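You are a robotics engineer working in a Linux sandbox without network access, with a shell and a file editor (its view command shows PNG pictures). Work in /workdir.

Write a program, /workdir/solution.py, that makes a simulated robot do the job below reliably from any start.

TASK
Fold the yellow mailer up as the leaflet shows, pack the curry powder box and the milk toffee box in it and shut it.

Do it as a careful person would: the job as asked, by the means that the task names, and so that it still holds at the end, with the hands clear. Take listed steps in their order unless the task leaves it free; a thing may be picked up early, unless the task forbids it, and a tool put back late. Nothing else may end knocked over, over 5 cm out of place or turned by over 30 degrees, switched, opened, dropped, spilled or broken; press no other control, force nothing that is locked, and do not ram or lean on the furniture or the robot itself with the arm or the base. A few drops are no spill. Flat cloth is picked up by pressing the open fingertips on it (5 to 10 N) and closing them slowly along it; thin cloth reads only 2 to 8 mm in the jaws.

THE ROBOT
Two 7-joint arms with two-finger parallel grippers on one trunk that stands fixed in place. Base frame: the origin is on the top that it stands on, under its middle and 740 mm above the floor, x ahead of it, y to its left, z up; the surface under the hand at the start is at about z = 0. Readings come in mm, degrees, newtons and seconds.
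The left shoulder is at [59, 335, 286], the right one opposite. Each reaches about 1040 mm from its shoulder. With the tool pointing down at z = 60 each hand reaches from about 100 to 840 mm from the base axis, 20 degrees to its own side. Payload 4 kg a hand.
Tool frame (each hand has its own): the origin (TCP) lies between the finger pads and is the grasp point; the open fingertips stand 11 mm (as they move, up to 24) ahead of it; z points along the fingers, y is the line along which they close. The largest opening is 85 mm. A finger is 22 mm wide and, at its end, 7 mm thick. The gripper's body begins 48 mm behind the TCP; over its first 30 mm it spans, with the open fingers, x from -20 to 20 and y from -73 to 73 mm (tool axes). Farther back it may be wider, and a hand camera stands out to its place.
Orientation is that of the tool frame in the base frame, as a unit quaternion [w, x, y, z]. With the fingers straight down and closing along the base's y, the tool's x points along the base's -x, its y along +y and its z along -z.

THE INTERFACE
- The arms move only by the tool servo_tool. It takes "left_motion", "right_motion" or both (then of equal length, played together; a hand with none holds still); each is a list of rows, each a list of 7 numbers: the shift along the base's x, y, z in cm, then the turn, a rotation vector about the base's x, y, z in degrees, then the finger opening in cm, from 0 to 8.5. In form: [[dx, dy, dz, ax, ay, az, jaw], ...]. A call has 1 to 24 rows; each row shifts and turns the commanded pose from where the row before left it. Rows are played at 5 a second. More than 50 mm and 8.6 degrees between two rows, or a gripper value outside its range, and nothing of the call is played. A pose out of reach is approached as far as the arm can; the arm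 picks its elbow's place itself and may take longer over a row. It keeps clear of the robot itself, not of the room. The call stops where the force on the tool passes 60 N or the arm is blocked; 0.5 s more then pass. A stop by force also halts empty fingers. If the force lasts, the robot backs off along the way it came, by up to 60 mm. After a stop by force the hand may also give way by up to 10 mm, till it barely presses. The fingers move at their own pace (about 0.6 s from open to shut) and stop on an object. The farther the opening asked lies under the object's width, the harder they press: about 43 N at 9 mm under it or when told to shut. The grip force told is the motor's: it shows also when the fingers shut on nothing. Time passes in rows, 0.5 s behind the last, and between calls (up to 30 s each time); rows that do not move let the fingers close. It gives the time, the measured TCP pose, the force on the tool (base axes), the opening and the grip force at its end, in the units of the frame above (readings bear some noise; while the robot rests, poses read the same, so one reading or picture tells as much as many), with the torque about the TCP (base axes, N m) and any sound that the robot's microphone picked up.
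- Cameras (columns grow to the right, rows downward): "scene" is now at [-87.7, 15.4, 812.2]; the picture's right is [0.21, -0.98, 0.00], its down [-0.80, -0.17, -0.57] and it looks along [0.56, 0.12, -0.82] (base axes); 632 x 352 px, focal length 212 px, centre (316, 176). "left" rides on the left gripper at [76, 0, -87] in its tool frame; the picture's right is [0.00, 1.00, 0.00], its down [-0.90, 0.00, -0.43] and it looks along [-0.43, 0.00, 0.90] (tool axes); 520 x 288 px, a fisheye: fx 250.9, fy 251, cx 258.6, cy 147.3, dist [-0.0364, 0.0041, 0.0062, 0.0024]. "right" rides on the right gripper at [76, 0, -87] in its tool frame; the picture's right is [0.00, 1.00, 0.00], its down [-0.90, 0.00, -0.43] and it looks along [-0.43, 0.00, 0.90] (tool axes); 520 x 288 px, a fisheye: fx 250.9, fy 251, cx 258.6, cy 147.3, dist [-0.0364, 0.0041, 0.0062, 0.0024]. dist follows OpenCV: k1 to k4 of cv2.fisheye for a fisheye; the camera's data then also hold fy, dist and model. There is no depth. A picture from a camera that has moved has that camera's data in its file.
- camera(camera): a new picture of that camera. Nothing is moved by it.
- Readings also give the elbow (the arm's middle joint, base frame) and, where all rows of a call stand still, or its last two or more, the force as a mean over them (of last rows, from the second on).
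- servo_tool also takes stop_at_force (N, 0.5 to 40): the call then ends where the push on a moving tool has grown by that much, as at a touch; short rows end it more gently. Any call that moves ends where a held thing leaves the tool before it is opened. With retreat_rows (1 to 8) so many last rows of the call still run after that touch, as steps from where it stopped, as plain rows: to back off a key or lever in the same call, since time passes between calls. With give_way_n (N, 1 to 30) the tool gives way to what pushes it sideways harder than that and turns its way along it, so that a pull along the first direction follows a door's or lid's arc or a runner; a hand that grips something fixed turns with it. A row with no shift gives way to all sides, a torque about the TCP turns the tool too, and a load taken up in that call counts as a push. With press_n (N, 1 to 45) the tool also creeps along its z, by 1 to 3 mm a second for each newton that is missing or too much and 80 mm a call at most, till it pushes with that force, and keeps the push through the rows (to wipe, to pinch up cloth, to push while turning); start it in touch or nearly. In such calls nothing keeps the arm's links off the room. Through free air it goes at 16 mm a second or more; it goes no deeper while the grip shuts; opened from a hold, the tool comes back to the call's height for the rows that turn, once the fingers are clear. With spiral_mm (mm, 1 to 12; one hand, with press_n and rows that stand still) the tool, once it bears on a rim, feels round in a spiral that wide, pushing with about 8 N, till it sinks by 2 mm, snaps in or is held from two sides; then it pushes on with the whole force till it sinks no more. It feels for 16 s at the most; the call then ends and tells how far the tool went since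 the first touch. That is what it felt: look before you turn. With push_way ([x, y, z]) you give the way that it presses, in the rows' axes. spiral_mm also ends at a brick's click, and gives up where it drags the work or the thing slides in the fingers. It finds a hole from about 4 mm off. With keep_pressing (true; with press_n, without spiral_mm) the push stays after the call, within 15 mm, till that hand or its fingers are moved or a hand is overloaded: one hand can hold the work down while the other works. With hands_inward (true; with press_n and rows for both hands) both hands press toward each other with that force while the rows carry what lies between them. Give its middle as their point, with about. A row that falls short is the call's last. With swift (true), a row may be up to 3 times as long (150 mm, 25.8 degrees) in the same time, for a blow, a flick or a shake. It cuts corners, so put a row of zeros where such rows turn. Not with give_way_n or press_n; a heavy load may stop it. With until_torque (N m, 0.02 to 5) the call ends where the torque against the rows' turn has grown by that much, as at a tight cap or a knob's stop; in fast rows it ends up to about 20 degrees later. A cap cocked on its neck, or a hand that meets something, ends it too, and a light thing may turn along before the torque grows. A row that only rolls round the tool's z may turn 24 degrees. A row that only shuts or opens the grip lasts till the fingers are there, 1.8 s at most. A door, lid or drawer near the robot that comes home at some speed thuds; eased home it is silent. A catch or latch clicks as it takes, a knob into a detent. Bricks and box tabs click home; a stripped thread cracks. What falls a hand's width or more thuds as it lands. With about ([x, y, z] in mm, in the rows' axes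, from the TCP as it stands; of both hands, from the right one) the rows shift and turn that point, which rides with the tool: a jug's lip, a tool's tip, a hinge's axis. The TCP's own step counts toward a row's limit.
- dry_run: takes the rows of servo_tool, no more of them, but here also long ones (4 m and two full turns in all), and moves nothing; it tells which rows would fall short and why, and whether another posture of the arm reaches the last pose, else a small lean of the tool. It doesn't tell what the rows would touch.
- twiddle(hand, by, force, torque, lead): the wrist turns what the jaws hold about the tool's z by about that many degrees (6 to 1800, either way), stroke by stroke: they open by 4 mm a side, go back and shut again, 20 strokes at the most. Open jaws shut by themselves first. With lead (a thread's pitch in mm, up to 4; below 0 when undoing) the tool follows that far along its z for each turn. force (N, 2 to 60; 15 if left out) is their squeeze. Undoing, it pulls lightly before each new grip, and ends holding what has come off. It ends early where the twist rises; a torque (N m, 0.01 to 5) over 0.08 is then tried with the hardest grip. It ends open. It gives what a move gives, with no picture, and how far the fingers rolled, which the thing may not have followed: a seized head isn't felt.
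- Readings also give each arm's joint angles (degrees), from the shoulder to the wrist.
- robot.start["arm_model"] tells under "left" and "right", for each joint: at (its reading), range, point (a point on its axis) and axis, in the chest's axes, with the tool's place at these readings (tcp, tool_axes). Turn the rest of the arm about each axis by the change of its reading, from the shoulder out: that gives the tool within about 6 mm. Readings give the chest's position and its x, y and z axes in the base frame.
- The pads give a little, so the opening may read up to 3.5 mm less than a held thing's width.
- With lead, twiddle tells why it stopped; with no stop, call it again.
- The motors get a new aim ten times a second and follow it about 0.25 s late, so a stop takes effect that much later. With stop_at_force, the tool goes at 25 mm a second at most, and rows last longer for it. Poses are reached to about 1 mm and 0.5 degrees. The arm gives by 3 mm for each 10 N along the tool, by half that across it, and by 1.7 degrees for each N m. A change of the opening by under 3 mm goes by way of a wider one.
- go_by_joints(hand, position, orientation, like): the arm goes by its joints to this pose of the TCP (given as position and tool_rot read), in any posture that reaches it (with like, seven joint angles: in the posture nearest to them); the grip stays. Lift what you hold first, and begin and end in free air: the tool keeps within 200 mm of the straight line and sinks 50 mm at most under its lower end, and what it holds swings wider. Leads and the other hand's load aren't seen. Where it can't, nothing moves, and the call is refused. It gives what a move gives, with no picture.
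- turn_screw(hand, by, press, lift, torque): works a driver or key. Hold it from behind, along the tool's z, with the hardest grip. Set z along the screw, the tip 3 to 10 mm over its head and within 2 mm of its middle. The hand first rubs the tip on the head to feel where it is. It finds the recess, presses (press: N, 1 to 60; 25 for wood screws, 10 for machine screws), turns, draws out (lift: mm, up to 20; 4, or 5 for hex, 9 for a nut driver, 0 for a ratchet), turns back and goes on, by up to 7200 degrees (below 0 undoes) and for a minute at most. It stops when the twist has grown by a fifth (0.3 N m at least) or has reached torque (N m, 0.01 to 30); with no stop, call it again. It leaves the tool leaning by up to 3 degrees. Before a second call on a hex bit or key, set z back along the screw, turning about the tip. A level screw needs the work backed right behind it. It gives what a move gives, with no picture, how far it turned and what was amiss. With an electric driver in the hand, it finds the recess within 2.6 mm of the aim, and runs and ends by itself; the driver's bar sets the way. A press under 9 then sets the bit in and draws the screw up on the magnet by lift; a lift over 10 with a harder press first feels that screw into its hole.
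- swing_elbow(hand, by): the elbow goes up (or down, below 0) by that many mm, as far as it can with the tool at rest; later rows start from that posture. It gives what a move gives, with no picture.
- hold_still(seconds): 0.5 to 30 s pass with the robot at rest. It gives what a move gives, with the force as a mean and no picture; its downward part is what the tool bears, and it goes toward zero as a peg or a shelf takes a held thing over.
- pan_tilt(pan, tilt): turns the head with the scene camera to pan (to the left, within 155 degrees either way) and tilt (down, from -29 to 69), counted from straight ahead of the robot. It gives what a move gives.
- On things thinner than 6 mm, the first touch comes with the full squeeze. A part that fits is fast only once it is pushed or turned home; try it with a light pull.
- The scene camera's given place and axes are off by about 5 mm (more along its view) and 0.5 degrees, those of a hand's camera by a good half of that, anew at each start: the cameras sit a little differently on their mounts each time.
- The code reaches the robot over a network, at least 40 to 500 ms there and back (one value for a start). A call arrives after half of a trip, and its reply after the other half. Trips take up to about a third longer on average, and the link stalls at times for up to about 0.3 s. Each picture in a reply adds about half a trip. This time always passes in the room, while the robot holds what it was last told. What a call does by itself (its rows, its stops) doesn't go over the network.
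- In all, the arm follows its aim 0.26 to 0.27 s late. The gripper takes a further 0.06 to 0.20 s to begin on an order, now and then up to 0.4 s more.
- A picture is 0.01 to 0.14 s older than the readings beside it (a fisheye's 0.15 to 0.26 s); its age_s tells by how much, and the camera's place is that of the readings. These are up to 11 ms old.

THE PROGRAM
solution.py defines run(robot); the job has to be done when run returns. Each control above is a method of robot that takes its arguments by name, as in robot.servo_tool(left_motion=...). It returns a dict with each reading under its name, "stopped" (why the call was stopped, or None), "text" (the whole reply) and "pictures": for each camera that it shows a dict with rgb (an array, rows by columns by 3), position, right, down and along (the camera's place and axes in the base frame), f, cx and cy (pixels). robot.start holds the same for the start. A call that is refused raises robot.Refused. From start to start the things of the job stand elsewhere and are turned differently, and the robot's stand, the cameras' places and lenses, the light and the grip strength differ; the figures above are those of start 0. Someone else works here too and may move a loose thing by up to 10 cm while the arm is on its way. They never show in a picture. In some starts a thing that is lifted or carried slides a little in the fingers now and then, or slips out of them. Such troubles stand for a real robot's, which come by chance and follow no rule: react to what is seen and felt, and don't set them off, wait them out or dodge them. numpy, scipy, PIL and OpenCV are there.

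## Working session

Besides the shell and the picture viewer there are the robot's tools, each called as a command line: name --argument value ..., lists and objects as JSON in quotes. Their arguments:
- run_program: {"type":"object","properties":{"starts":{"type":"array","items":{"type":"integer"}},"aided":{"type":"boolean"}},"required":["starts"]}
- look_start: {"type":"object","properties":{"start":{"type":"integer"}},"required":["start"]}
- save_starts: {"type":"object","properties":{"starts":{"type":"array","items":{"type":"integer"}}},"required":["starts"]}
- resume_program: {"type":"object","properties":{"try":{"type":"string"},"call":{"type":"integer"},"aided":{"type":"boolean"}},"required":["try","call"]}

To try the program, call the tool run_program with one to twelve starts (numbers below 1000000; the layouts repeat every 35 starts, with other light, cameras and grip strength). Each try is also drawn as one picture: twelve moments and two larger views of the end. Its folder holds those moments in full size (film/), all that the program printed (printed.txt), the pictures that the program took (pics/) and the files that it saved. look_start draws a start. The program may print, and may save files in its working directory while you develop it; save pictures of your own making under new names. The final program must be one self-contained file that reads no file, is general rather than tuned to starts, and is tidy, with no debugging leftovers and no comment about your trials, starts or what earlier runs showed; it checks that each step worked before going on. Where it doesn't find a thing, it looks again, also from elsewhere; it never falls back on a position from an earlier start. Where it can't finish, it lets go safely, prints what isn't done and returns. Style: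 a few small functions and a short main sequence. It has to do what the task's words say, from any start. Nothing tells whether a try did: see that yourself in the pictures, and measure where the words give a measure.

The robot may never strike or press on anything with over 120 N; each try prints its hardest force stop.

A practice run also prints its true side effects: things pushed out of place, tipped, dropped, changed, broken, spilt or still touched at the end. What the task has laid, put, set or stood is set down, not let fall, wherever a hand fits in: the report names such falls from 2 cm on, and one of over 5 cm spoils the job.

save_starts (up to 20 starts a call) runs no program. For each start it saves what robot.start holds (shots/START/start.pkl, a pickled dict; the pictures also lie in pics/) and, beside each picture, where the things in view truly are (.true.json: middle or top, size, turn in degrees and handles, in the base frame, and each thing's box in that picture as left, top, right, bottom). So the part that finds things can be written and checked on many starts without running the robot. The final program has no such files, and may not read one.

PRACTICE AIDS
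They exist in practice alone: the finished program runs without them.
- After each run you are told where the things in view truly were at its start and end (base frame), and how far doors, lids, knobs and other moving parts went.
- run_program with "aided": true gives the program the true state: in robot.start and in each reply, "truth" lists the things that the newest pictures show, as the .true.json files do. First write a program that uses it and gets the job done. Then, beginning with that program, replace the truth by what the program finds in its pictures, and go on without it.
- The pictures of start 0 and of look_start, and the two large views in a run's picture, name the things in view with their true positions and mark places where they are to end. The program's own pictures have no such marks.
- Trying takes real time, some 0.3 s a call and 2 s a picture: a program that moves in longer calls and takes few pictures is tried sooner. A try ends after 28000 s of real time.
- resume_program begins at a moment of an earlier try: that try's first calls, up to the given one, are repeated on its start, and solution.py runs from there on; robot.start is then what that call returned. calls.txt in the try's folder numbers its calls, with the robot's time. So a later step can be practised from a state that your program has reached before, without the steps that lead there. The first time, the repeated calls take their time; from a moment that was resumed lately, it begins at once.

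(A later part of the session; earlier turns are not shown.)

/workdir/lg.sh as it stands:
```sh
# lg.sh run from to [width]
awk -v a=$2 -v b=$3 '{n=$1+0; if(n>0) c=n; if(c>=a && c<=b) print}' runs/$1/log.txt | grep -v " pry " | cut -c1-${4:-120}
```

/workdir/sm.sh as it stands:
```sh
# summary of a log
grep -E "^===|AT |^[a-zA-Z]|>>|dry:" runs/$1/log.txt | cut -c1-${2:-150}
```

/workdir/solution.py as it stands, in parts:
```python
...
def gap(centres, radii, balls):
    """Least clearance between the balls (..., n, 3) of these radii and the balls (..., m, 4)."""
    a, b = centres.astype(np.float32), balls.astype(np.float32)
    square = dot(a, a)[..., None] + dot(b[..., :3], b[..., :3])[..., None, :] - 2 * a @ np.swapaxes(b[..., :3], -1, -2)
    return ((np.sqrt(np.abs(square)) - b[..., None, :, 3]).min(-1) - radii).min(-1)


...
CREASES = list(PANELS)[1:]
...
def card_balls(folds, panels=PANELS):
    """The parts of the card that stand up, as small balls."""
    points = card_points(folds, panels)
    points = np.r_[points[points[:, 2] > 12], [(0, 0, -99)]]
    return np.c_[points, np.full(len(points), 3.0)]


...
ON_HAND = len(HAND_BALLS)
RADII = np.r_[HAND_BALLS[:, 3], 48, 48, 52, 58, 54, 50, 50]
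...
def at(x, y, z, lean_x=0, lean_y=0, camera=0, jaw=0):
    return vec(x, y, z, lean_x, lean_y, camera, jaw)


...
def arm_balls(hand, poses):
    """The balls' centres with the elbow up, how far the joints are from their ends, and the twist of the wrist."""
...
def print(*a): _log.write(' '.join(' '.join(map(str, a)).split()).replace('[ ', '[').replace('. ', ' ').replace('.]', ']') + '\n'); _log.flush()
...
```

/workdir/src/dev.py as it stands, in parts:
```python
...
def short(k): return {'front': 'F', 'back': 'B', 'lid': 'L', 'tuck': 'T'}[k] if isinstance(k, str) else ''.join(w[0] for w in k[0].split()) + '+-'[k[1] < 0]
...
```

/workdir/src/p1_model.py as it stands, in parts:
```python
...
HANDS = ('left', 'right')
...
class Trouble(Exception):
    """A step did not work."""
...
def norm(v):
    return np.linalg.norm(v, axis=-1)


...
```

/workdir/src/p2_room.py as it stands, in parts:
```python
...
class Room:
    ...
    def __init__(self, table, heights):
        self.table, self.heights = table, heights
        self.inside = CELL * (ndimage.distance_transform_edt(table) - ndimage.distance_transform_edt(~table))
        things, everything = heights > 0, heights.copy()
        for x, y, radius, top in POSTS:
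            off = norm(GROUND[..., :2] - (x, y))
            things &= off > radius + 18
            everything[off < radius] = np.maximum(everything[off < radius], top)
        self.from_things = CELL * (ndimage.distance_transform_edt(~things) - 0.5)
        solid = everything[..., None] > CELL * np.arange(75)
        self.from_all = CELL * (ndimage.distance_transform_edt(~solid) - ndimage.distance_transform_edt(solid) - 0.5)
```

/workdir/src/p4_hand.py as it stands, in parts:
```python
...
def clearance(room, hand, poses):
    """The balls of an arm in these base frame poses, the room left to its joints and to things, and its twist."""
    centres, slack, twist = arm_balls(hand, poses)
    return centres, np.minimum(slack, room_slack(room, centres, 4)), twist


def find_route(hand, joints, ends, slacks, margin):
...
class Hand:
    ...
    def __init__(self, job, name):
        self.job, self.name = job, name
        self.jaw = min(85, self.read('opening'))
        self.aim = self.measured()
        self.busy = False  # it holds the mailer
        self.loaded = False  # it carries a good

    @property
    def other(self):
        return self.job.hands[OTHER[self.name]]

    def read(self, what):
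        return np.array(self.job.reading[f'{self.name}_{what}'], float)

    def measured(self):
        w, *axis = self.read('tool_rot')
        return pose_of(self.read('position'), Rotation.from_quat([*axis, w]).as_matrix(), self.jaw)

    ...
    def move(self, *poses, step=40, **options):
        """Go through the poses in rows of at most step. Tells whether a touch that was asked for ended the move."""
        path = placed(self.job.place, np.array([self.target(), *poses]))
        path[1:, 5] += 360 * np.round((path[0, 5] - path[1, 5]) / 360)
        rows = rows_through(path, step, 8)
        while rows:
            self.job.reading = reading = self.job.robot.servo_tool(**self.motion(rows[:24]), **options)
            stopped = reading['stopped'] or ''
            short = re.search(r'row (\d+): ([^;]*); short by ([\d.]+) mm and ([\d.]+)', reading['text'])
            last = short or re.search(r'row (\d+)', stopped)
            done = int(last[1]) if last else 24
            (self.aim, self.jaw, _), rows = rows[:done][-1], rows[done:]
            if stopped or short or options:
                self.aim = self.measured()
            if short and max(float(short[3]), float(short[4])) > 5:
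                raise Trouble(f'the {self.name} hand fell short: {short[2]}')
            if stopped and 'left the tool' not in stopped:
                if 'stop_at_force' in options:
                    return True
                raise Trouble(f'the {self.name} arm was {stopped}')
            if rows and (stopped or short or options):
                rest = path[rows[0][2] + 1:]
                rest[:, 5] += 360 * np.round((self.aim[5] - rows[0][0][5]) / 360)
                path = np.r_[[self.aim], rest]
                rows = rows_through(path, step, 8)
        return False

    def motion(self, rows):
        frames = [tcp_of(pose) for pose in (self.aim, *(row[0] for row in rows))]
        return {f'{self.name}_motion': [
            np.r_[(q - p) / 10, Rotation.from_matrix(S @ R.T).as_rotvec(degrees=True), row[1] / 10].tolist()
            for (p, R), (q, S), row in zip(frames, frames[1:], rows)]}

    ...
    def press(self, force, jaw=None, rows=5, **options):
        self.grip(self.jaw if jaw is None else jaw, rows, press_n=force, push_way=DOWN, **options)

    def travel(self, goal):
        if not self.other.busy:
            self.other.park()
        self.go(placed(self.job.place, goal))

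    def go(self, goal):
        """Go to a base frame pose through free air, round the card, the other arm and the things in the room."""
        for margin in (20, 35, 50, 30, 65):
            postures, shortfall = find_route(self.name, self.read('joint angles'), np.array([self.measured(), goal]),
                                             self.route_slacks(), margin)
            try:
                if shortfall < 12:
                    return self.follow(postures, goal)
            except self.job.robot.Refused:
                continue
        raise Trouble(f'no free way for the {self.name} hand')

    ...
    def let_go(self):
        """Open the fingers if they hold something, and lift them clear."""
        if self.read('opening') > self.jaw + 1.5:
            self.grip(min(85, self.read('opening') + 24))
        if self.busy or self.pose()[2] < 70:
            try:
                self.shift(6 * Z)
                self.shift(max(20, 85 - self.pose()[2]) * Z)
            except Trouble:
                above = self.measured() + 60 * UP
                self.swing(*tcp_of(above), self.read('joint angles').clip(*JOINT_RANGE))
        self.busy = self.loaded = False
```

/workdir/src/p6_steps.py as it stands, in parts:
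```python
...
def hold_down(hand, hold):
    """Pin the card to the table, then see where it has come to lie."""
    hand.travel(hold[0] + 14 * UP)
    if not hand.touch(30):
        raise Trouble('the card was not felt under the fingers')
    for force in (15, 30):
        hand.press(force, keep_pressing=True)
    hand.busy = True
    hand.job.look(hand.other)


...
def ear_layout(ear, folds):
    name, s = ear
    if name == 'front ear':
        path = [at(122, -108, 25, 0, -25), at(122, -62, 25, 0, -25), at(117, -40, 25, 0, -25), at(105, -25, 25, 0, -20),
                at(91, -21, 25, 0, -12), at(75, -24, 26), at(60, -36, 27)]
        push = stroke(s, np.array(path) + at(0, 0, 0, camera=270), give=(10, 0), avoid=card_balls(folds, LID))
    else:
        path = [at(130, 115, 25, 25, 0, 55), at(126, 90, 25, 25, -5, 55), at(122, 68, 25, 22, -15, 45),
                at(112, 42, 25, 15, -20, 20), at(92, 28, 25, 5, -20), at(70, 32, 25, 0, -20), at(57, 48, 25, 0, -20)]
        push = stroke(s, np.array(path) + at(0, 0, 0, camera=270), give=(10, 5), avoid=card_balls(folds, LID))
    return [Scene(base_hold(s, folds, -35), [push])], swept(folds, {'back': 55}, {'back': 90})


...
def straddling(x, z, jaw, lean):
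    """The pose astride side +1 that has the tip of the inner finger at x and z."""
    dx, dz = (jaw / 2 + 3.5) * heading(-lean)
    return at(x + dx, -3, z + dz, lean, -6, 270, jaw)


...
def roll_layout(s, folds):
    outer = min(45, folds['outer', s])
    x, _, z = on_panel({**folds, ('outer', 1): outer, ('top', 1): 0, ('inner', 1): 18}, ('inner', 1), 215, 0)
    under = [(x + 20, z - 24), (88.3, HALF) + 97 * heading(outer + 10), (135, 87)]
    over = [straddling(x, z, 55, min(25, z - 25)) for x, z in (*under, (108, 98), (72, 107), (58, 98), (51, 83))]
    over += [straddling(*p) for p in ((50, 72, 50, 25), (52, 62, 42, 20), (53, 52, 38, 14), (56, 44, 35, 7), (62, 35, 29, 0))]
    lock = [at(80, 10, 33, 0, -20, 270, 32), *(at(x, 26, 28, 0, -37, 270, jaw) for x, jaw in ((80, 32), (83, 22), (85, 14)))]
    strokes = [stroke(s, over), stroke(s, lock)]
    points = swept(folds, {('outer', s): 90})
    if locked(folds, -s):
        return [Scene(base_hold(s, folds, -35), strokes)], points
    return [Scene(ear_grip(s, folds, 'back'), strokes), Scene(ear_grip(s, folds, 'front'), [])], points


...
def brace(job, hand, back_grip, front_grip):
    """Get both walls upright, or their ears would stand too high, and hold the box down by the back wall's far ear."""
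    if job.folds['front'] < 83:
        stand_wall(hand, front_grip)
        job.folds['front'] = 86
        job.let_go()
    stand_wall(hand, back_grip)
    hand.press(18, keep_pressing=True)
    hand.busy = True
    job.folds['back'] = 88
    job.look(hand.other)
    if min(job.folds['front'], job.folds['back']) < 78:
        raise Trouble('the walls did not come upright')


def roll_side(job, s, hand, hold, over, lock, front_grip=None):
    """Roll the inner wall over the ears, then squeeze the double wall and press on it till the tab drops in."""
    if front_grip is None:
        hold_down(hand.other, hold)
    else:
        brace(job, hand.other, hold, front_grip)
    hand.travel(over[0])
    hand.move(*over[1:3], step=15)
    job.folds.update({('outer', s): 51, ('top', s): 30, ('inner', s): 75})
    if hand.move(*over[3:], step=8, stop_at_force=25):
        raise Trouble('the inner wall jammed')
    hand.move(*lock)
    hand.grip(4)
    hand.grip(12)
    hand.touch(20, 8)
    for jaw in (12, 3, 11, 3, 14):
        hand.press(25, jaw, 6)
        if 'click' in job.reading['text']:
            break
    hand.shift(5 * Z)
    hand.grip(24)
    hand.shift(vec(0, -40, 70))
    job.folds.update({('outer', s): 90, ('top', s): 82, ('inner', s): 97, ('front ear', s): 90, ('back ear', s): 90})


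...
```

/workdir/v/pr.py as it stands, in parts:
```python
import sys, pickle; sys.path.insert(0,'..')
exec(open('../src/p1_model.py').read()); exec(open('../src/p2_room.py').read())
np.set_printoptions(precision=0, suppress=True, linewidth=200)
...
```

```bash
cd /workdir; for f in runs/0[67]*/log.txt; do grep -B7 "heard: click" $f | grep -E "grip|touch|click|press" | awk -v f=$f 'NR==1{print "#" f} {print}' | cut -c1-90; done | head -90
```

```text
#runs/062_start12/log.txt
tab [89.8, 70.2, 107.5] [79.6 2.9] FB 91.5 82.7 ears 89.5 89.5 grip 3.4
tab [90.0, 70.2, 107.7] [79.8 2.9] FB 91.5 82.6 ears 89.5 89.5 grip 13.0
tab [89.9, 73.4, 106.8] [82.2 2.5] FB 91.5 82.5 ears 89.5 89.5 grip 26.0
>> heard: click
#runs/071_start12/log.txt
494 grip L[88 25 28] f[2 -2 -0] j9.7 | i+=122 t+=57
495 grip L[87 26 28] f[1 -1 1] j12.4 | t+=52
496 touch L[87 26 27] f[-3 -1 0] j15.0 | t+=49
497 grip L[87 24 14] f[-2 1 20] j13.7 | i+=106 t+=70
498 grip L[89 24 14] f[1 1 25] j9.9 | i+=110
499 grip L[88 24 11] f[-1 1 24] j11.2 | i+=88 t+=93
>> heard: click
603 grip R[-86 25 28] f[1 -4 -1] j9.0 | i-=123 t-=56
604 grip R[-86 26 28] f[2 -1 -1] j12.3 |
605 touch R[-85 26 17] f[3 1 0] j12.3 | i-=120
606 grip R[-83 25 14] f[-7 -0 25] j12.8 | i-=107 t-=69
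607 grip R[-85 26 13] f[-10 -2 25] j9.5 | i-=110
608 grip R[-83 25 12] f[-7 -2 25] j11.9 | i-=89 t-=91
>> heard: click
#runs/074_start25/log.txt
571 grip L[-87 24 28] f[3 0 0] j12.4 | t-=52
572 touch L[-87 26 19] f[-1 -2 0] j11.5 |
573 grip L[-87 26 15] f[-1 -4 25] j12.6 | i-=120 t-=57
574 grip L[-88 26 15] f[-4 -2 27] j9.7 | t-=60
575 grip L[-87 26 13] f[-6 -4 24] j12.3 | i-=108 t-=70 fe-=92
576 grip L[-88 26 13] f[-7 -2 22] j10.0 | t-=72
577 grip L[-87 27 11] f[-3 -1 24] j13.7 | i-=87 t-=93
>> heard: click
681 grip L[87 23 27] f[0 -3 0] j9.1 | i+=123 t+=56
682 grip L[86 25 27] f[-1 2 -1] j12.5 | t+=54
683 touch L[86 24 19] f[-2 -1 -2] j12.6 |
684 grip L[86 23 14] f[-1 1 24] j12.6 | i+=106 t+=70
685 grip L[88 23 13] f[4 2 25] j9.5 | i+=110
686 grip L[86 23 11] f[0 1 26] j11.6 | i+=87 t+=93
>> heard: click
#runs/074_start3/log.txt
478 grip L[-87 25 27] f[-2 -1 0] j10.1 | i-=124 t-=54
479 grip L[-85 25 28] f[3 0 1] j14.4 | i-=126 t-=46
480 touch L[-86 25 25] f[2 -1 1] j13.0 | i-=124 t-=50
481 grip L[-86 25 15] f[-2 -5 24] j13.0 | i-=120 t-=55
482 grip L[-88 24 15] f[-5 -2 29] j9.5 | t-=60
483 grip L[-87 25 12] f[-2 -3 23] j11.5 | i-=90 t-=91
>> heard: click
583 grip L[86 24 27] f[2 -4 -0] j9.2 | i+=122 t+=57
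584 grip L[85 24 27] f[-2 -0 -1] j10.4 | i+=125 t+=52
585 touch L[84 25 25] f[-3 -1 -2] j12.1 | i+=122
586 touch L[86 24 16] f[-1 -1 1] j12.1 | i+=118 t+=60
587 grip L[85 23 13] f[1 2 23] j12.1 | i+=108 t+=70
588 grip L[86 23 13] f[1 1 26] j9.7 |
589 grip L[85 23 11] f[-0 1 24] j11.2 | i+=88 t+=92
>> heard: click
#runs/077_start12/log.txt
568 grip L[87 26 29] f[4 0 -1] j9.3 | i+=123 t+=56
569 grip L[85 26 29] f[-1 -0 -1] j13.9 | i+=125 t+=47
570 touch L[85 26 23] f[-1 -1 0] j13.7 | t+=50
571 grip L[85 25 14] f[1 -0 22] j13.3 | i+=106 t+=70
572 grip L[87 25 14] f[2 0 26] j9.8 | i+=111
573 grip L[86 25 11] f[2 -0 25] j11.5 | i+=88 t+=92
>> heard: click
698 grip L[-87 25 29] f[-1 -1 0] j9.2 | i-=122 t-=57
699 grip L[-85 26 29] f[1 0 1] j12.8 | t-=51
700 touch L[-85 24 24] f[2 -1 -0] j13.0 |
701 grip L[-86 26 19] f[1 -1 -0] j13.0 |
702 grip L[-86 25 15] f[2 -1 15] j12.8 | i-=113 t-=64
703 grip L[-87 24 14] f[-2 1 25] j9.3 | i-=110 t-=70
704 grip L[-86 24 11] f[0 -0 23] j11.3 | i-=88 t-=92
>> heard: click
#runs/079_start19/log.txt
1452 grip R[-88 26 28] f[-2 -0 0] j9.1 | i-=124 t-=55
1453 grip R[-86 26 28] f[0 -0 1] j12.3 | t-=52
1454 touch R[-86 25 16] f[-0 -1 -0] j12.7 |
1455 grip R[-86 24 13] f[-1 2 24] j12.7 | i-=107 t-=70
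1456 grip R[-88 24 13] f[-3 2 25] j9.6 | i-=110
1457 grip R[-87 24 11] f[-1 3 25] j11.6 | i-=88 t-=93
>> heard: click
```

```bash
cd /workdir; ./lg.sh 079_start25 254 280 130; for f in runs/07[4-9]*/log.txt; do echo "# $f"; grep -E "fold_ear" $f | grep -E "be[+-]=1[5-9]|w[+-]=" | cut -c1-110; done
```

```text
254 LOOK [568 353 57] F=85 B=86 L=12 fe+=-41 be+=-11 fe-=-41 be-=-11 w-=-16
254 AT fold ear [568 353 57] ('back ear', 1) left [-20 0 225] [25 0 325] t=520 cpu=5
264 touch R[-34 -8 6] f[0 0 1] |
266 grip R[-30 -8 5] f[-12 2 30] | m[5 -0 0 0]
271 LOOK [571 357 57] F=85 B=85 L=12 fe+=-41 be+=-11 fe-=-41 be-=-11 w-=-16
276 fold_ear L[57 48 25] f[1 -1 0] | be+=171 B=63 w+=113
277 fold_ear L[57 33 24] f[0 -1 1] | be+=153 w+=65
278 fold_ear L[66 35 80] f[-0 0 -0] | be+=90
279 let_go R[-33 -8 5] f[-4 1 21] |
280 let_go R[-39 -7 58] f[-0 -1 -2] | B=65
# runs/074_start12/log.txt
278 fold_ear L[59 50 25] f[-2 -1 1] | be+=172 B=59
279 fold_ear L[59 35 25] f[0 1 0] | be+=151
392 fold_ear L[-56 49 27] f[-1 -1 -0] | be-=169 B=63 L=10
393 fold_ear L[-56 34 27] f[-1 -0 -0] | be-=151
# runs/074_start19/log.txt
# runs/074_start24/log.txt
# runs/074_start25/log.txt
269 fold_ear L[56 47 26] f[1 -0 -0] | be+=169 B=65
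270 fold_ear L[56 32 26] f[-0 0 1] | be+=150
442 fold_ear L[-57 47 28] f[-0 -1 1] | be-=166 B=63 L=9
# runs/074_start3/log.txt
230 fold_ear L[57 47 26] f[-1 -2 0] | be+=168 B=64 w+=33 L=9
376 fold_ear L[-57 48 24] f[-1 -1 -0] | be-=171 B=63
377 fold_ear L[-56 34 24] f[-0 -0 1] | be-=152
# runs/075_start12/log.txt
# runs/076_start12/log.txt
# runs/077_start12/log.txt
288 fold_ear L[57 48 26] f[0 -1 -0] | be+=171 B=64
289 fold_ear L[58 33 25] f[-0 -0 1] | be+=151
393 fold_ear R[-56 48 25] f[1 -0 1] | be-=172 B=64
394 fold_ear R[-57 33 24] f[-0 -1 -0] | be-=152
# runs/077_start19/log.txt
# runs/077_start24/log.txt
390 fold_ear L[58 47 24] f[-0 -3 -1] | be+=172 B=77 m[1 4 2 0]
391 fold_ear L[57 33 24] f[0 -2 -0] | be+=151
# runs/077_start25/log.txt
267 fold_ear L[57 49 26] f[1 -1 1] | be+=168 B=64 w+=109 L=14 m[1 2 1 0]
268 fold_ear L[57 33 25] f[0 -1 0] | be+=148 B=67 w+=60
358 fold_ear R[-114 48 26] f[-0 0 1] | be-=46 B=83 w+=47
# runs/078_start3/log.txt
# runs/079_start19/log.txt
1146 fold_ear L[59 45 26] f[1 -5 0] | be+=172 B=72
1147 fold_ear L[58 33 25] f[0 -1 0] | be+=155
1352 fold_ear R[-57 47 25] f[-0 -2 0] | be-=172 B=65 L=3
1353 fold_ear R[-57 32 26] f[-0 0 0] | be-=150
# runs/079_start24/log.txt
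# runs/079_start25/log.txt
276 fold_ear L[57 48 25] f[1 -1 0] | be+=171 B=63 w+=113
277 fold_ear L[57 33 24] f[0 -1 1] | be+=153 w+=65
367 fold_ear R[-58 46 24] f[-0 -0 0] | be-=169
368 fold_ear R[-56 32 25] f[0 -1 0] | be-=150
369 fold_ear R[-67 32 80] f[-0 -0 -0] | be-=88 w+=58
# runs/079_start4/log.txt
361 fold_ear L[-58 45 25] f[-1 -4 1] | be-=172 B=72
362 fold_ear L[-58 32 26] f[-1 -1 0] | be-=154
449 fold_ear L[57 49 25] f[0 -0 -0] | be+=172 B=62 L=3
450 fold_ear L[56 32 24] f[1 -1 0] | be+=152
```

```bash
cd /workdir/v; cat > t6.py <<'E'
import sys; sys.path.insert(0,'..')
from solution import *
from builtins import print
def dense(path): 
    path=np.array(path); return np.concatenate([np.linspace(a,b,6) for a,b in zip(path,path[1:])])
def test(mk):
  for B in (58,68,78,86,92):
    o=[]
    for L in (3,14):
      for w in (0,-16):
        f=dict.fromkeys(CREASES,0.0)|{'front':85,'back':B,'lid':L,('wing',1):w}
        P=dense(np.array(mk(f))+at(0,0,0,camera=270)); c=arm_balls('left',P)[0][:,:ON_HAND]
        g=gap(c,RADII[:ON_HAND],card_balls(f,[('wing',1)]))
        o.append(f'{g.min():5.0f}@{g.argmin()/6:.1f}')
    print(B,*o)
old=lambda f:[at(130, 115, 25, 25, 0, 55), at(126, 90, 25, 25, -5, 55), at(122, 68, 25, 22, -15, 45), at(112, 42, 25, 15, -20, 20), at(92, 28, 25, 5, -20), at(70, 32, 25, 0, -20), at(57, 48, 25, 0, -20)]
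test(old)
def new(f):
    y=np.interp(f['back'],(60,85),(105,85))
    return [at(130, y, 25, 30, -8, 55), at(124, 68, 25, 28, -18, 50), at(112, 42, 25, 17, -22, 25), at(92, 28, 25, 5, -22), at(70, 32, 25, 0, -20), at(57, 48, 25, 0, -20)]
print(); test(new)
E
python t6.py
```

```text
58     1@0.0     6@0.0    -4@0.0     6@0.0
68    -4@0.2     1@0.0    -6@0.0    -1@0.0
78    -6@0.2    -1@0.0    -7@0.5    -3@0.0
86    -8@0.7    -4@0.2    -9@0.8    -6@0.5
92   -11@1.2    -6@0.5   -16@2.5   -14@5.8

58    15@0.0    20@0.0    14@0.0    18@0.0
68    13@0.0    20@0.0     9@0.0    19@0.0
78    10@0.0    18@4.8     7@0.0    15@0.0
86     8@0.0     9@4.8    -2@4.8    -2@4.8
92    -1@4.8    -1@4.8   -14@4.8   -14@4.8
```

```bash
cd /workdir; ./sm.sh 079_start24 200 | tail; grep -n -B6 -m1 "would meet" runs/079_start24/log.txt | cut -c1-200; ./sm.sh 079_start19 120 | head -30
```

```text
96 AT fold wall [223 35 107] -1 left [20 10 45] [0 0 -90] [-20 -20 180] t=240 cpu=23
168 AT lift lid [220 137 -165] -1 right [-10 -10 -90] [0 0 90] [0 25 180] t=388 cpu=4
>> right hand out of reach, approached as far as the arm can: row 4 (row 4: the arm would meet the robot's body; short by 16.0 mm and 6.0 degrees)
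folding the back wall: the right hand fell short: the arm would meet the robot's body
>> right hand out of reach, approached as far as the arm can: row 4 (row 4: the arm would meet the robot's body; short by 16.0 mm and 6.0 degrees)
folding the back wall: the right hand fell short: the arm would meet the robot's body
>> right hand out of reach, approached as far as the arm can: row 4 (row 4: the arm would meet the robot's body; short by 16.0 mm and 6.0 degrees)
folding the back wall: the right hand fell short: the arm would meet the robot's body
END cpu 56
79-230 let_go L[-55 8 5] f[0 -2 12] |
80-231 let_go L[-55 8 81] f[-0 0 1] |
81-241 LOOK [219 137 -166] F=90 B=34 L=15 fe+=-43 fe-=-43
82-249 pick_up R[-34 -223 13] f[-0 -0 0] |
83-251 pick_up R[-34 -224 15] f[1 1 -1] j47.9 |
84-252 put_aside R[-8 -265 17] f[1 0 0] j47.9 |
85:>> right hand out of reach, approached as far as the arm can: row 4 (row 4: the arm would meet the robot's body; short by 16.0 mm and 6.0 degrees)
folding the front wall: the mailer would not move to where there is room
folding the front wall: the mailer would not move to where there is room
898 AT fold wall [186 353 33] -1 right [20 30 45] [0 0 90] [-10 -25 0] t=1936 cpu=25
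987 AT lift lid [267 415 47] -1 left [-10 -10 -90] [0 0 90] [0 25 0] t=2084 cpu=10
1071 AT fold wall [268 479 61] -1 left [-30 0 180] [10 20 90] t=2223 cpu=6
1126 AT fold ear [261 478 86] ('back ear', 1) left [-20 0 225] [30 0 325] t=2334 cpu=6
1162 AT fold ear [262 482 86] ('front ear', 1) left [-30 0 45] [0 -25 270] t=2410 cpu=0
1213 AT fold ear [294 418 74] ('front ear', 1) left [-30 0 225] [0 -25 270] t=2516 cpu=7
1272 AT fold ear [234 -20 74] ('front ear', -1) right [20 0 0] [0 -25 -90] t=2657 cpu=6
1334 AT fold ear [274 -160 119] ('back ear', -1) right [20 10 0] [-30 0 -145] t=2800 cpu=6
1369 AT rais side [274 -161 119] -1 right [10 10 -90] [0 0 180] [-25 0 -90] t=2874 cpu=0
1428 AT lock side [274 -163 119] -1 right [0 -3 -90] [-25 -6 -90] [0 -20 -90] [0 -3 -90] t=2985 cpu=0
>> heard: click
1491 AT rais side [415 -207 -16] 1 right [-10 0 180] [0 0 0] [25 0 270] t=3132 cpu=10
1550 AT lock side [417 -209 -16] 1 right [-10 0 180] [25 -6 270] [0 -20 270] t=3235 cpu=4
>> stopped in row 7 (left hand): the force on the tool passed its limit at 60 N (the readings are from after the stop); 
locking a side: the right arm was stopped in row 7 (left hand): the force on the tool passed its limit at 60 N (the read
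1618 AT lock side [402 -234 -12] 1 right [-20 0 180] [25 -6 270] [0 -20 270] t=3374 cpu=9
locking a side: the inner wall jammed
1676 AT lock side [365 -197 -12] 1 right [-10 0 180] [25 -6 270] [0 -20 270] t=3495 cpu=9
locking a side: the inner wall jammed
END cpu 287
```

```bash
cd /workdir && cp -r src src_079 && python - <<'E'
import re
def sub(f,a,b,n=1):
    s=open(f).read(); assert s.count(a)>=1,(f,a); open(f,'w').write(s.replace(a,b,n))
f='src/p6_steps.py'
sub(f,"""        path = [at(130, 115, 25, 25, 0, 55), at(126, 90, 25, 25, -5, 55), at(122, 68, 25, 22, -15, 45),
                at(112, 42, 25, 15, -20, 20), at(92, 28, 25, 5, -20), at(70, 32, 25, 0, -20), at(57, 48, 25, 0, -20)]
""","""        behind = np.interp(folds['back'], (60, 85), (102, 84)) - min(0, folds[ear] + 10) * 0.7
        path = [at(130, behind, 25, 28, -6, 55), at(124, 68, 25, 26, -16, 50), at(112, 42, 25, 17, -21, 25),
                at(92, 28, 25, 5, -22), at(70, 32, 25, 0, -23), at(57, 48, 25, 0, -24)]
""")
sub(f,"""    over += [straddling(*p) for p in ((50, 72, 50, 25), (52, 62, 42, 20), (53, 52, 38, 14), (56, 44, 35, 7), (62, 35, 29, 0))]
""","""    if folds['top', s] + folds['inner', s] > 60:  # the inner wall has curled over, so the outer finger stands the wall up
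        over = [straddling(x, z, 85, 25) for x, z in ((68, 135), (68, 82), (40, 82), (14, 82))]
    over += [straddling(*p) for p in ((50, 72, 50, 25), (52, 62, 42, 20), (53, 52, 38, 14), (56, 44, 35, 7), (62, 35, 29, 0))]
""")
sub(f,"""    for jaw in (12, 3, 11, 3, 14):
        hand.press(25, jaw, 6)
""","""    for turn_number, jaw in enumerate((12, 3, 11, 3, 11, 7, 13, 3, 8, 14, 3, 11)):
        hand.press(25 + turn_number, jaw, 6)
""")
sub(f,"""        hand.press(force, keep_pressing=True)
    hand.busy = True
""","""        hand.pin(force)
""")
sub(f,"""    hand.press(18, keep_pressing=True)
    hand.busy = True
""","""    hand.pin(18)
""")
f='src/p4_hand.py'
sub(f,"""    centres, slack, twist = arm_balls(hand, poses)
    return centres""","""    centres, slack, twist = arm_balls(hand, poses)
    for wrist in room.unreached[hand]:
        slack = np.minimum(slack, norm(centres[..., ON_HAND - 1, :] - wrist) - 30)
    return centres""")
sub(f,"""            (self.aim, self.jaw, _), rows = rows[:done][-1], rows[done:]
            if stopped or short or options:
                self.aim = self.measured()
            if short and max(float(short[3]), float(short[4])) > 5:
                raise Trouble(f'the {self.name} hand fell short: {short[2]}')
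            if stopped and 'left the tool' not in stopped:
""","""            (reached, self.jaw, _), rows = rows[:done][-1], rows[done:]
            self.aim = self.measured() if stopped or short or options else reached
            if short and max(float(short[3]), float(short[4])) > 5:
                raise self.give_up(reached, short[2])
            if f'({self.other.name} hand)' in stopped and self.other.pin_force and rows:
                self.other.pin(self.other.pin_force)
            elif stopped and 'left the tool' not in stopped:
""")
sub(f,"""    def motion(self, rows):""","""    def give_up(self, pose, why):
        \"\"\"Note a base frame pose that the arm can't get to, so that later plans avoid it.\"\"\"
        self.job.room.unreached[self.name].append(arm_balls(self.name, pose)[0][ON_HAND - 1])
        return Trouble(f'the {self.name} hand fell short: {why}')

    def motion(self, rows):""")
sub(f,"""    def travel(self, goal):""","""    def pin(self, force):
        \"\"\"Press down and stay so while the other hand works.\"\"\"
        self.press(force, keep_pressing=True)
        self.busy, self.pin_force = True, force

    def travel(self, goal):""")
sub(f,"""        raise Trouble(f'no free way for the {self.name} hand')""","""        raise self.give_up(goal, 'there is no free way')""")
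sub(f,"""        self.loaded = False  # it carries a good
""","""        self.pin_force = 0  # and presses it down so hard
        self.loaded = False  # it carries a good
""")
sub(f,"""        if self.read('opening') > self.jaw + 1.5:
""","""        if self.read('opening') > self.jaw + 1.5 or 2 < self.jaw < 22:
""")
sub(f,"""        self.busy = self.loaded = False""","""        self.busy, self.pin_force, self.loaded = False, 0, False""")
sub('src/p2_room.py',"""        self.table, self.heights = table, heights
""","""        self.table, self.heights = table, heights
        self.unreached = {hand: [] for hand in HANDS}  # where a wrist has failed to get
""")
E
cat vis.py | head -150; ls v | tr '\n' ' '; cat src/survey.py
```

```text
import numpy as np,cv2,pickle
def project(pic,P):
    d=np.asarray(P,float)-pic['position']
    x,y,z=d@pic['right'],d@pic['down'],d@pic['along']
    if pic.get('model')=='fisheye':
        r=np.hypot(x,y)+1e-9; t=np.arctan2(r,z); k=pic['dist']; t2=t*t
        td=t*(1+t2*(k[0]+t2*(k[1]+t2*(k[2]+t2*k[3]))))
        return np.stack([pic['cx']+pic['f']*td*x/r,pic['cy']+pic['fy']*td*y/r],-1)
    z=np.maximum(z,1e-6)
    return np.stack([pic['cx']+pic['f']*x/z,pic['cy']+pic['f']*y/z],-1)
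def ortho(pic,o,ex,ey,xr,yr,res):
    xs=np.arange(xr[0],xr[1],res);ys=np.arange(yr[1],yr[0],-res)
    X,Y=np.meshgrid(xs,ys)
    P=np.array(o)+X[...,None]*np.array(ex)+Y[...,None]*np.array(ey)
    uv=project(pic,P).astype(np.float32)
    return cv2.remap(pic['rgb'][...,::-1].copy(),uv[...,0],uv[...,1],cv2.INTER_CUBIC)
a.png b.png g.py log.txt m.png pl.py pl0.txt pl24.txt pr.py rm.png rm.py rm2.py room0.pkl room19.pkl room24.pkl room25.pkl sv.png sv.py t1.py t2.py t3.py t5.py t6.py tk.py 
import pickle, time
class Job:
    def __init__(self, robot):
        self.robot, self.reading = robot, robot.start
        self.place = vec(0, 0, 0)
        self.folds = dict.fromkeys(CREASES, 0.0)
        everywhere = np.ones(GROUND.shape[:2], bool)
        self.room = Room(everywhere, everywhere * 270.0)
        self.hands = {name: Hand(self, name) for name in HANDS}

def run(robot):
    job = Job(robot); out = [robot.start]
    for h in job.hands.values():
        t=time.process_time()
        h.park(); print(h.name, h.measured().round(), h.read('joint angles'), h.read('elbow'), job.reading['time'], time.process_time()-t)
    for pan, tilt in ((-55, 58), (0, 58), (55, 58), (110,62), (-110,62)):
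        r = robot.pan_tilt(pan=pan, tilt=tilt); print(list(r.get('pictures', {})), r['time'])
        if not r.get('pictures'): r = dict(r, **robot.camera(camera='scene'))
        out.append(r)
    for c in HANDS: out.append(dict(r, **robot.camera(camera=c)))
    pickle.dump(out, open('survey.pkl', 'wb'))
```

```bash
cd /workdir/v; cat > looks.py <<'E'
import sys; sys.path.insert(0,'..')
import pickle, glob, cv2, numpy as np
def load(f):
    d=pickle.load(open(f,'rb'))
    pics=d['pics']
    if isinstance(pics,dict): pics=[dict(p,camera=c,balls=d.get('balls'),poses=d.get('poses')) for c,p in pics.items()]
    d['pics']=[dict(p,rgb=cv2.imdecode(p['rgb'],1)) for p in pics]
    return d
if __name__=='__main__':
    ims=[]
    for f in sys.argv[1:]:
        d=load(f); p=d['pics'][1]; im=p['rgb'][:,:,::-1].copy(); cv2.putText(im,f[-12:-4],(5,15),0,.5,(255,255,255)); ims.append(im)
    while len(ims)%3: ims.append(0*ims[0])
    cv2.imwrite('a.png',np.vstack([np.hstack(ims[i:i+3]) for i in range(0,len(ims),3)]))
E
ls ../runs/077_start12/look* | sed 's/.*look//' | tr '\n' ' '; r=../runs/077_start12; set -- $(ls $r/look*); python looks.py ${1} ${5} ${9} ${13} ${19} ${23} ${27} ${33} ${38} ${41} ${43} ${45}
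```

```text
028.pkl 072.pkl 1020.pkl 1035.pkl 1065.pkl 1080.pkl 1109.pkl 112.pkl 128.pkl 186.pkl 202.pkl 228.pkl 244.pkl 267.pkl 283.pkl 306.pkl 320.pkl 333.pkl 356.pkl 374.pkl 387.pkl 415.pkl 427.pkl 474.pkl 488.pkl 504.pkl 530.pkl 544.pkl 560.pkl 593.pkl 607.pkl 624.pkl 672.pkl 689.pkl 724.pkl 767.pkl 792.pkl 806.pkl 821.pkl 849.pkl 868.pkl 878.pkl 904.pkl 918.pkl 933.pkl 960.pkl 974.pkl 989.pkl 
```

View /workdir/v/a.png

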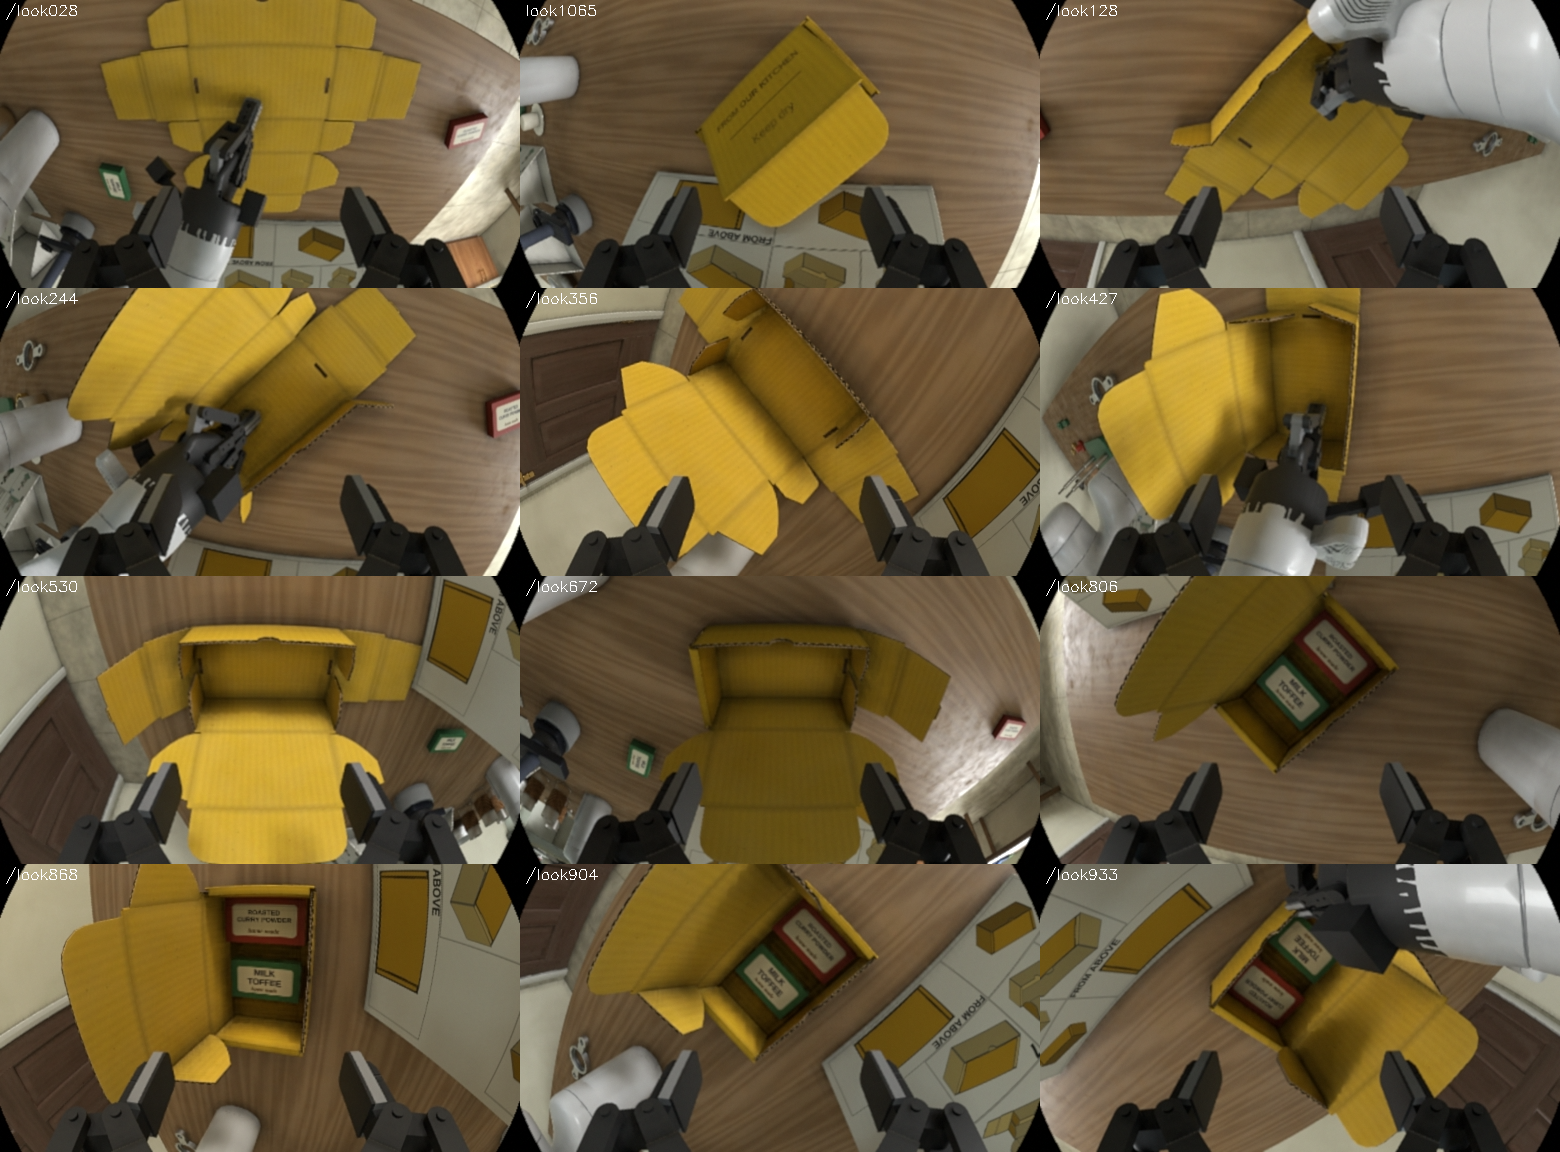

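```bash
cd /workdir/v; cat > t7.py <<'E'
import pickle,glob,numpy as np
E={}; P=[]
for f in glob.glob('../runs/07[4-9]*/look*.pkl'):
    d=pickle.load(open(f,'rb'))
    if d.get('tilt',0)>5: print(f[8:],d['tilt'],end='; '); continue
    for k,v in d['tfolds'].items(): E.setdefault(k if isinstance(k,str) else k[0],[]).append(v-d['folds'][k])
    e=d['tplace']-d['place']; P.append((np.hypot(*e[:2]),abs((e[2]+180)%360-180)))
print(len(P), np.percentile(P,[50,90,97,100],axis=0).T.round())
for k,v in E.items(): print(k,len(v),np.percentile(v,[0,1,5,25,75,95,99,100]).round())
import sys; sys.path.insert(0,'..'); from looks import load
d=load('../runs/079_start25/look0049.pkl'); print([(p['camera'],sorted(p)) for p in d['pics'][:2]])
E
python t7.py; for r in ../runs/0{67,68,69,70,71,74,77,78,79}_*; do echo -n "$(basename $r):$(ls $r/look* 2>/dev/null | wc -l) "; done
```

```text
079_start19/look1590.pkl 69; 430 [[ 3. 16. 33. 94.]
 [ 0. 55. 61. 68.]]
front ear 819 [-22.  -8.  -0.   0.   0.   0.   5. 114.]
back ear 724 [-29. -12.  -1.   0.   0.   0.   7.  12.]
front 427 [-16. -12.  -5.   0.   0.   7.  12.  40.]
back 414 [-20. -17.  -4.   0.   0.   2.   9.  15.]
outer 703 [-18.  -1.  -0.   0.   0.   0.   0.   1.]
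top 487 [-43.  -1.  -0.   0.   0.   1.   9.  34.]
wing 527 [-62. -14.  -0.   0.   0.   0.  13.  65.]
lid 377 [-51. -41.  -5.   0.   0.   1.   6.   9.]
tuck 240 [-44. -39.  -0.   0.   0.   0.   1.   1.]
inner 442 [-72. -16.  -0.   0.   0.   0.   1.   4.]
[('scene', ['age_s', 'along', 'balls', 'camera', 'cx', 'cy', 'down', 'f', 'poses', 'position', 'rgb', 'right']), ('left', ['age_s', 'along', 'balls', 'camera', 'cx', 'cy', 'dist', 'down', 'f', 'fy', 'model', 'poses', 'position', 'rgb', 'right'])]
067_start12:43 067_start24:10 067_start25:44 068_start12:39 069_start12:19 070_start0:28 070_start12:26 070_start24:29 071_start12:43 071_start25:32 074_start12:25 074_start19:27 074_start24:4 074_start25:48 074_start3:35 077_start12:48 077_start19:48 077_start24:16 077_start25:13 078_start3:0 079_start19:97 079_start24:10 079_start25:29 079_start4:31 
```

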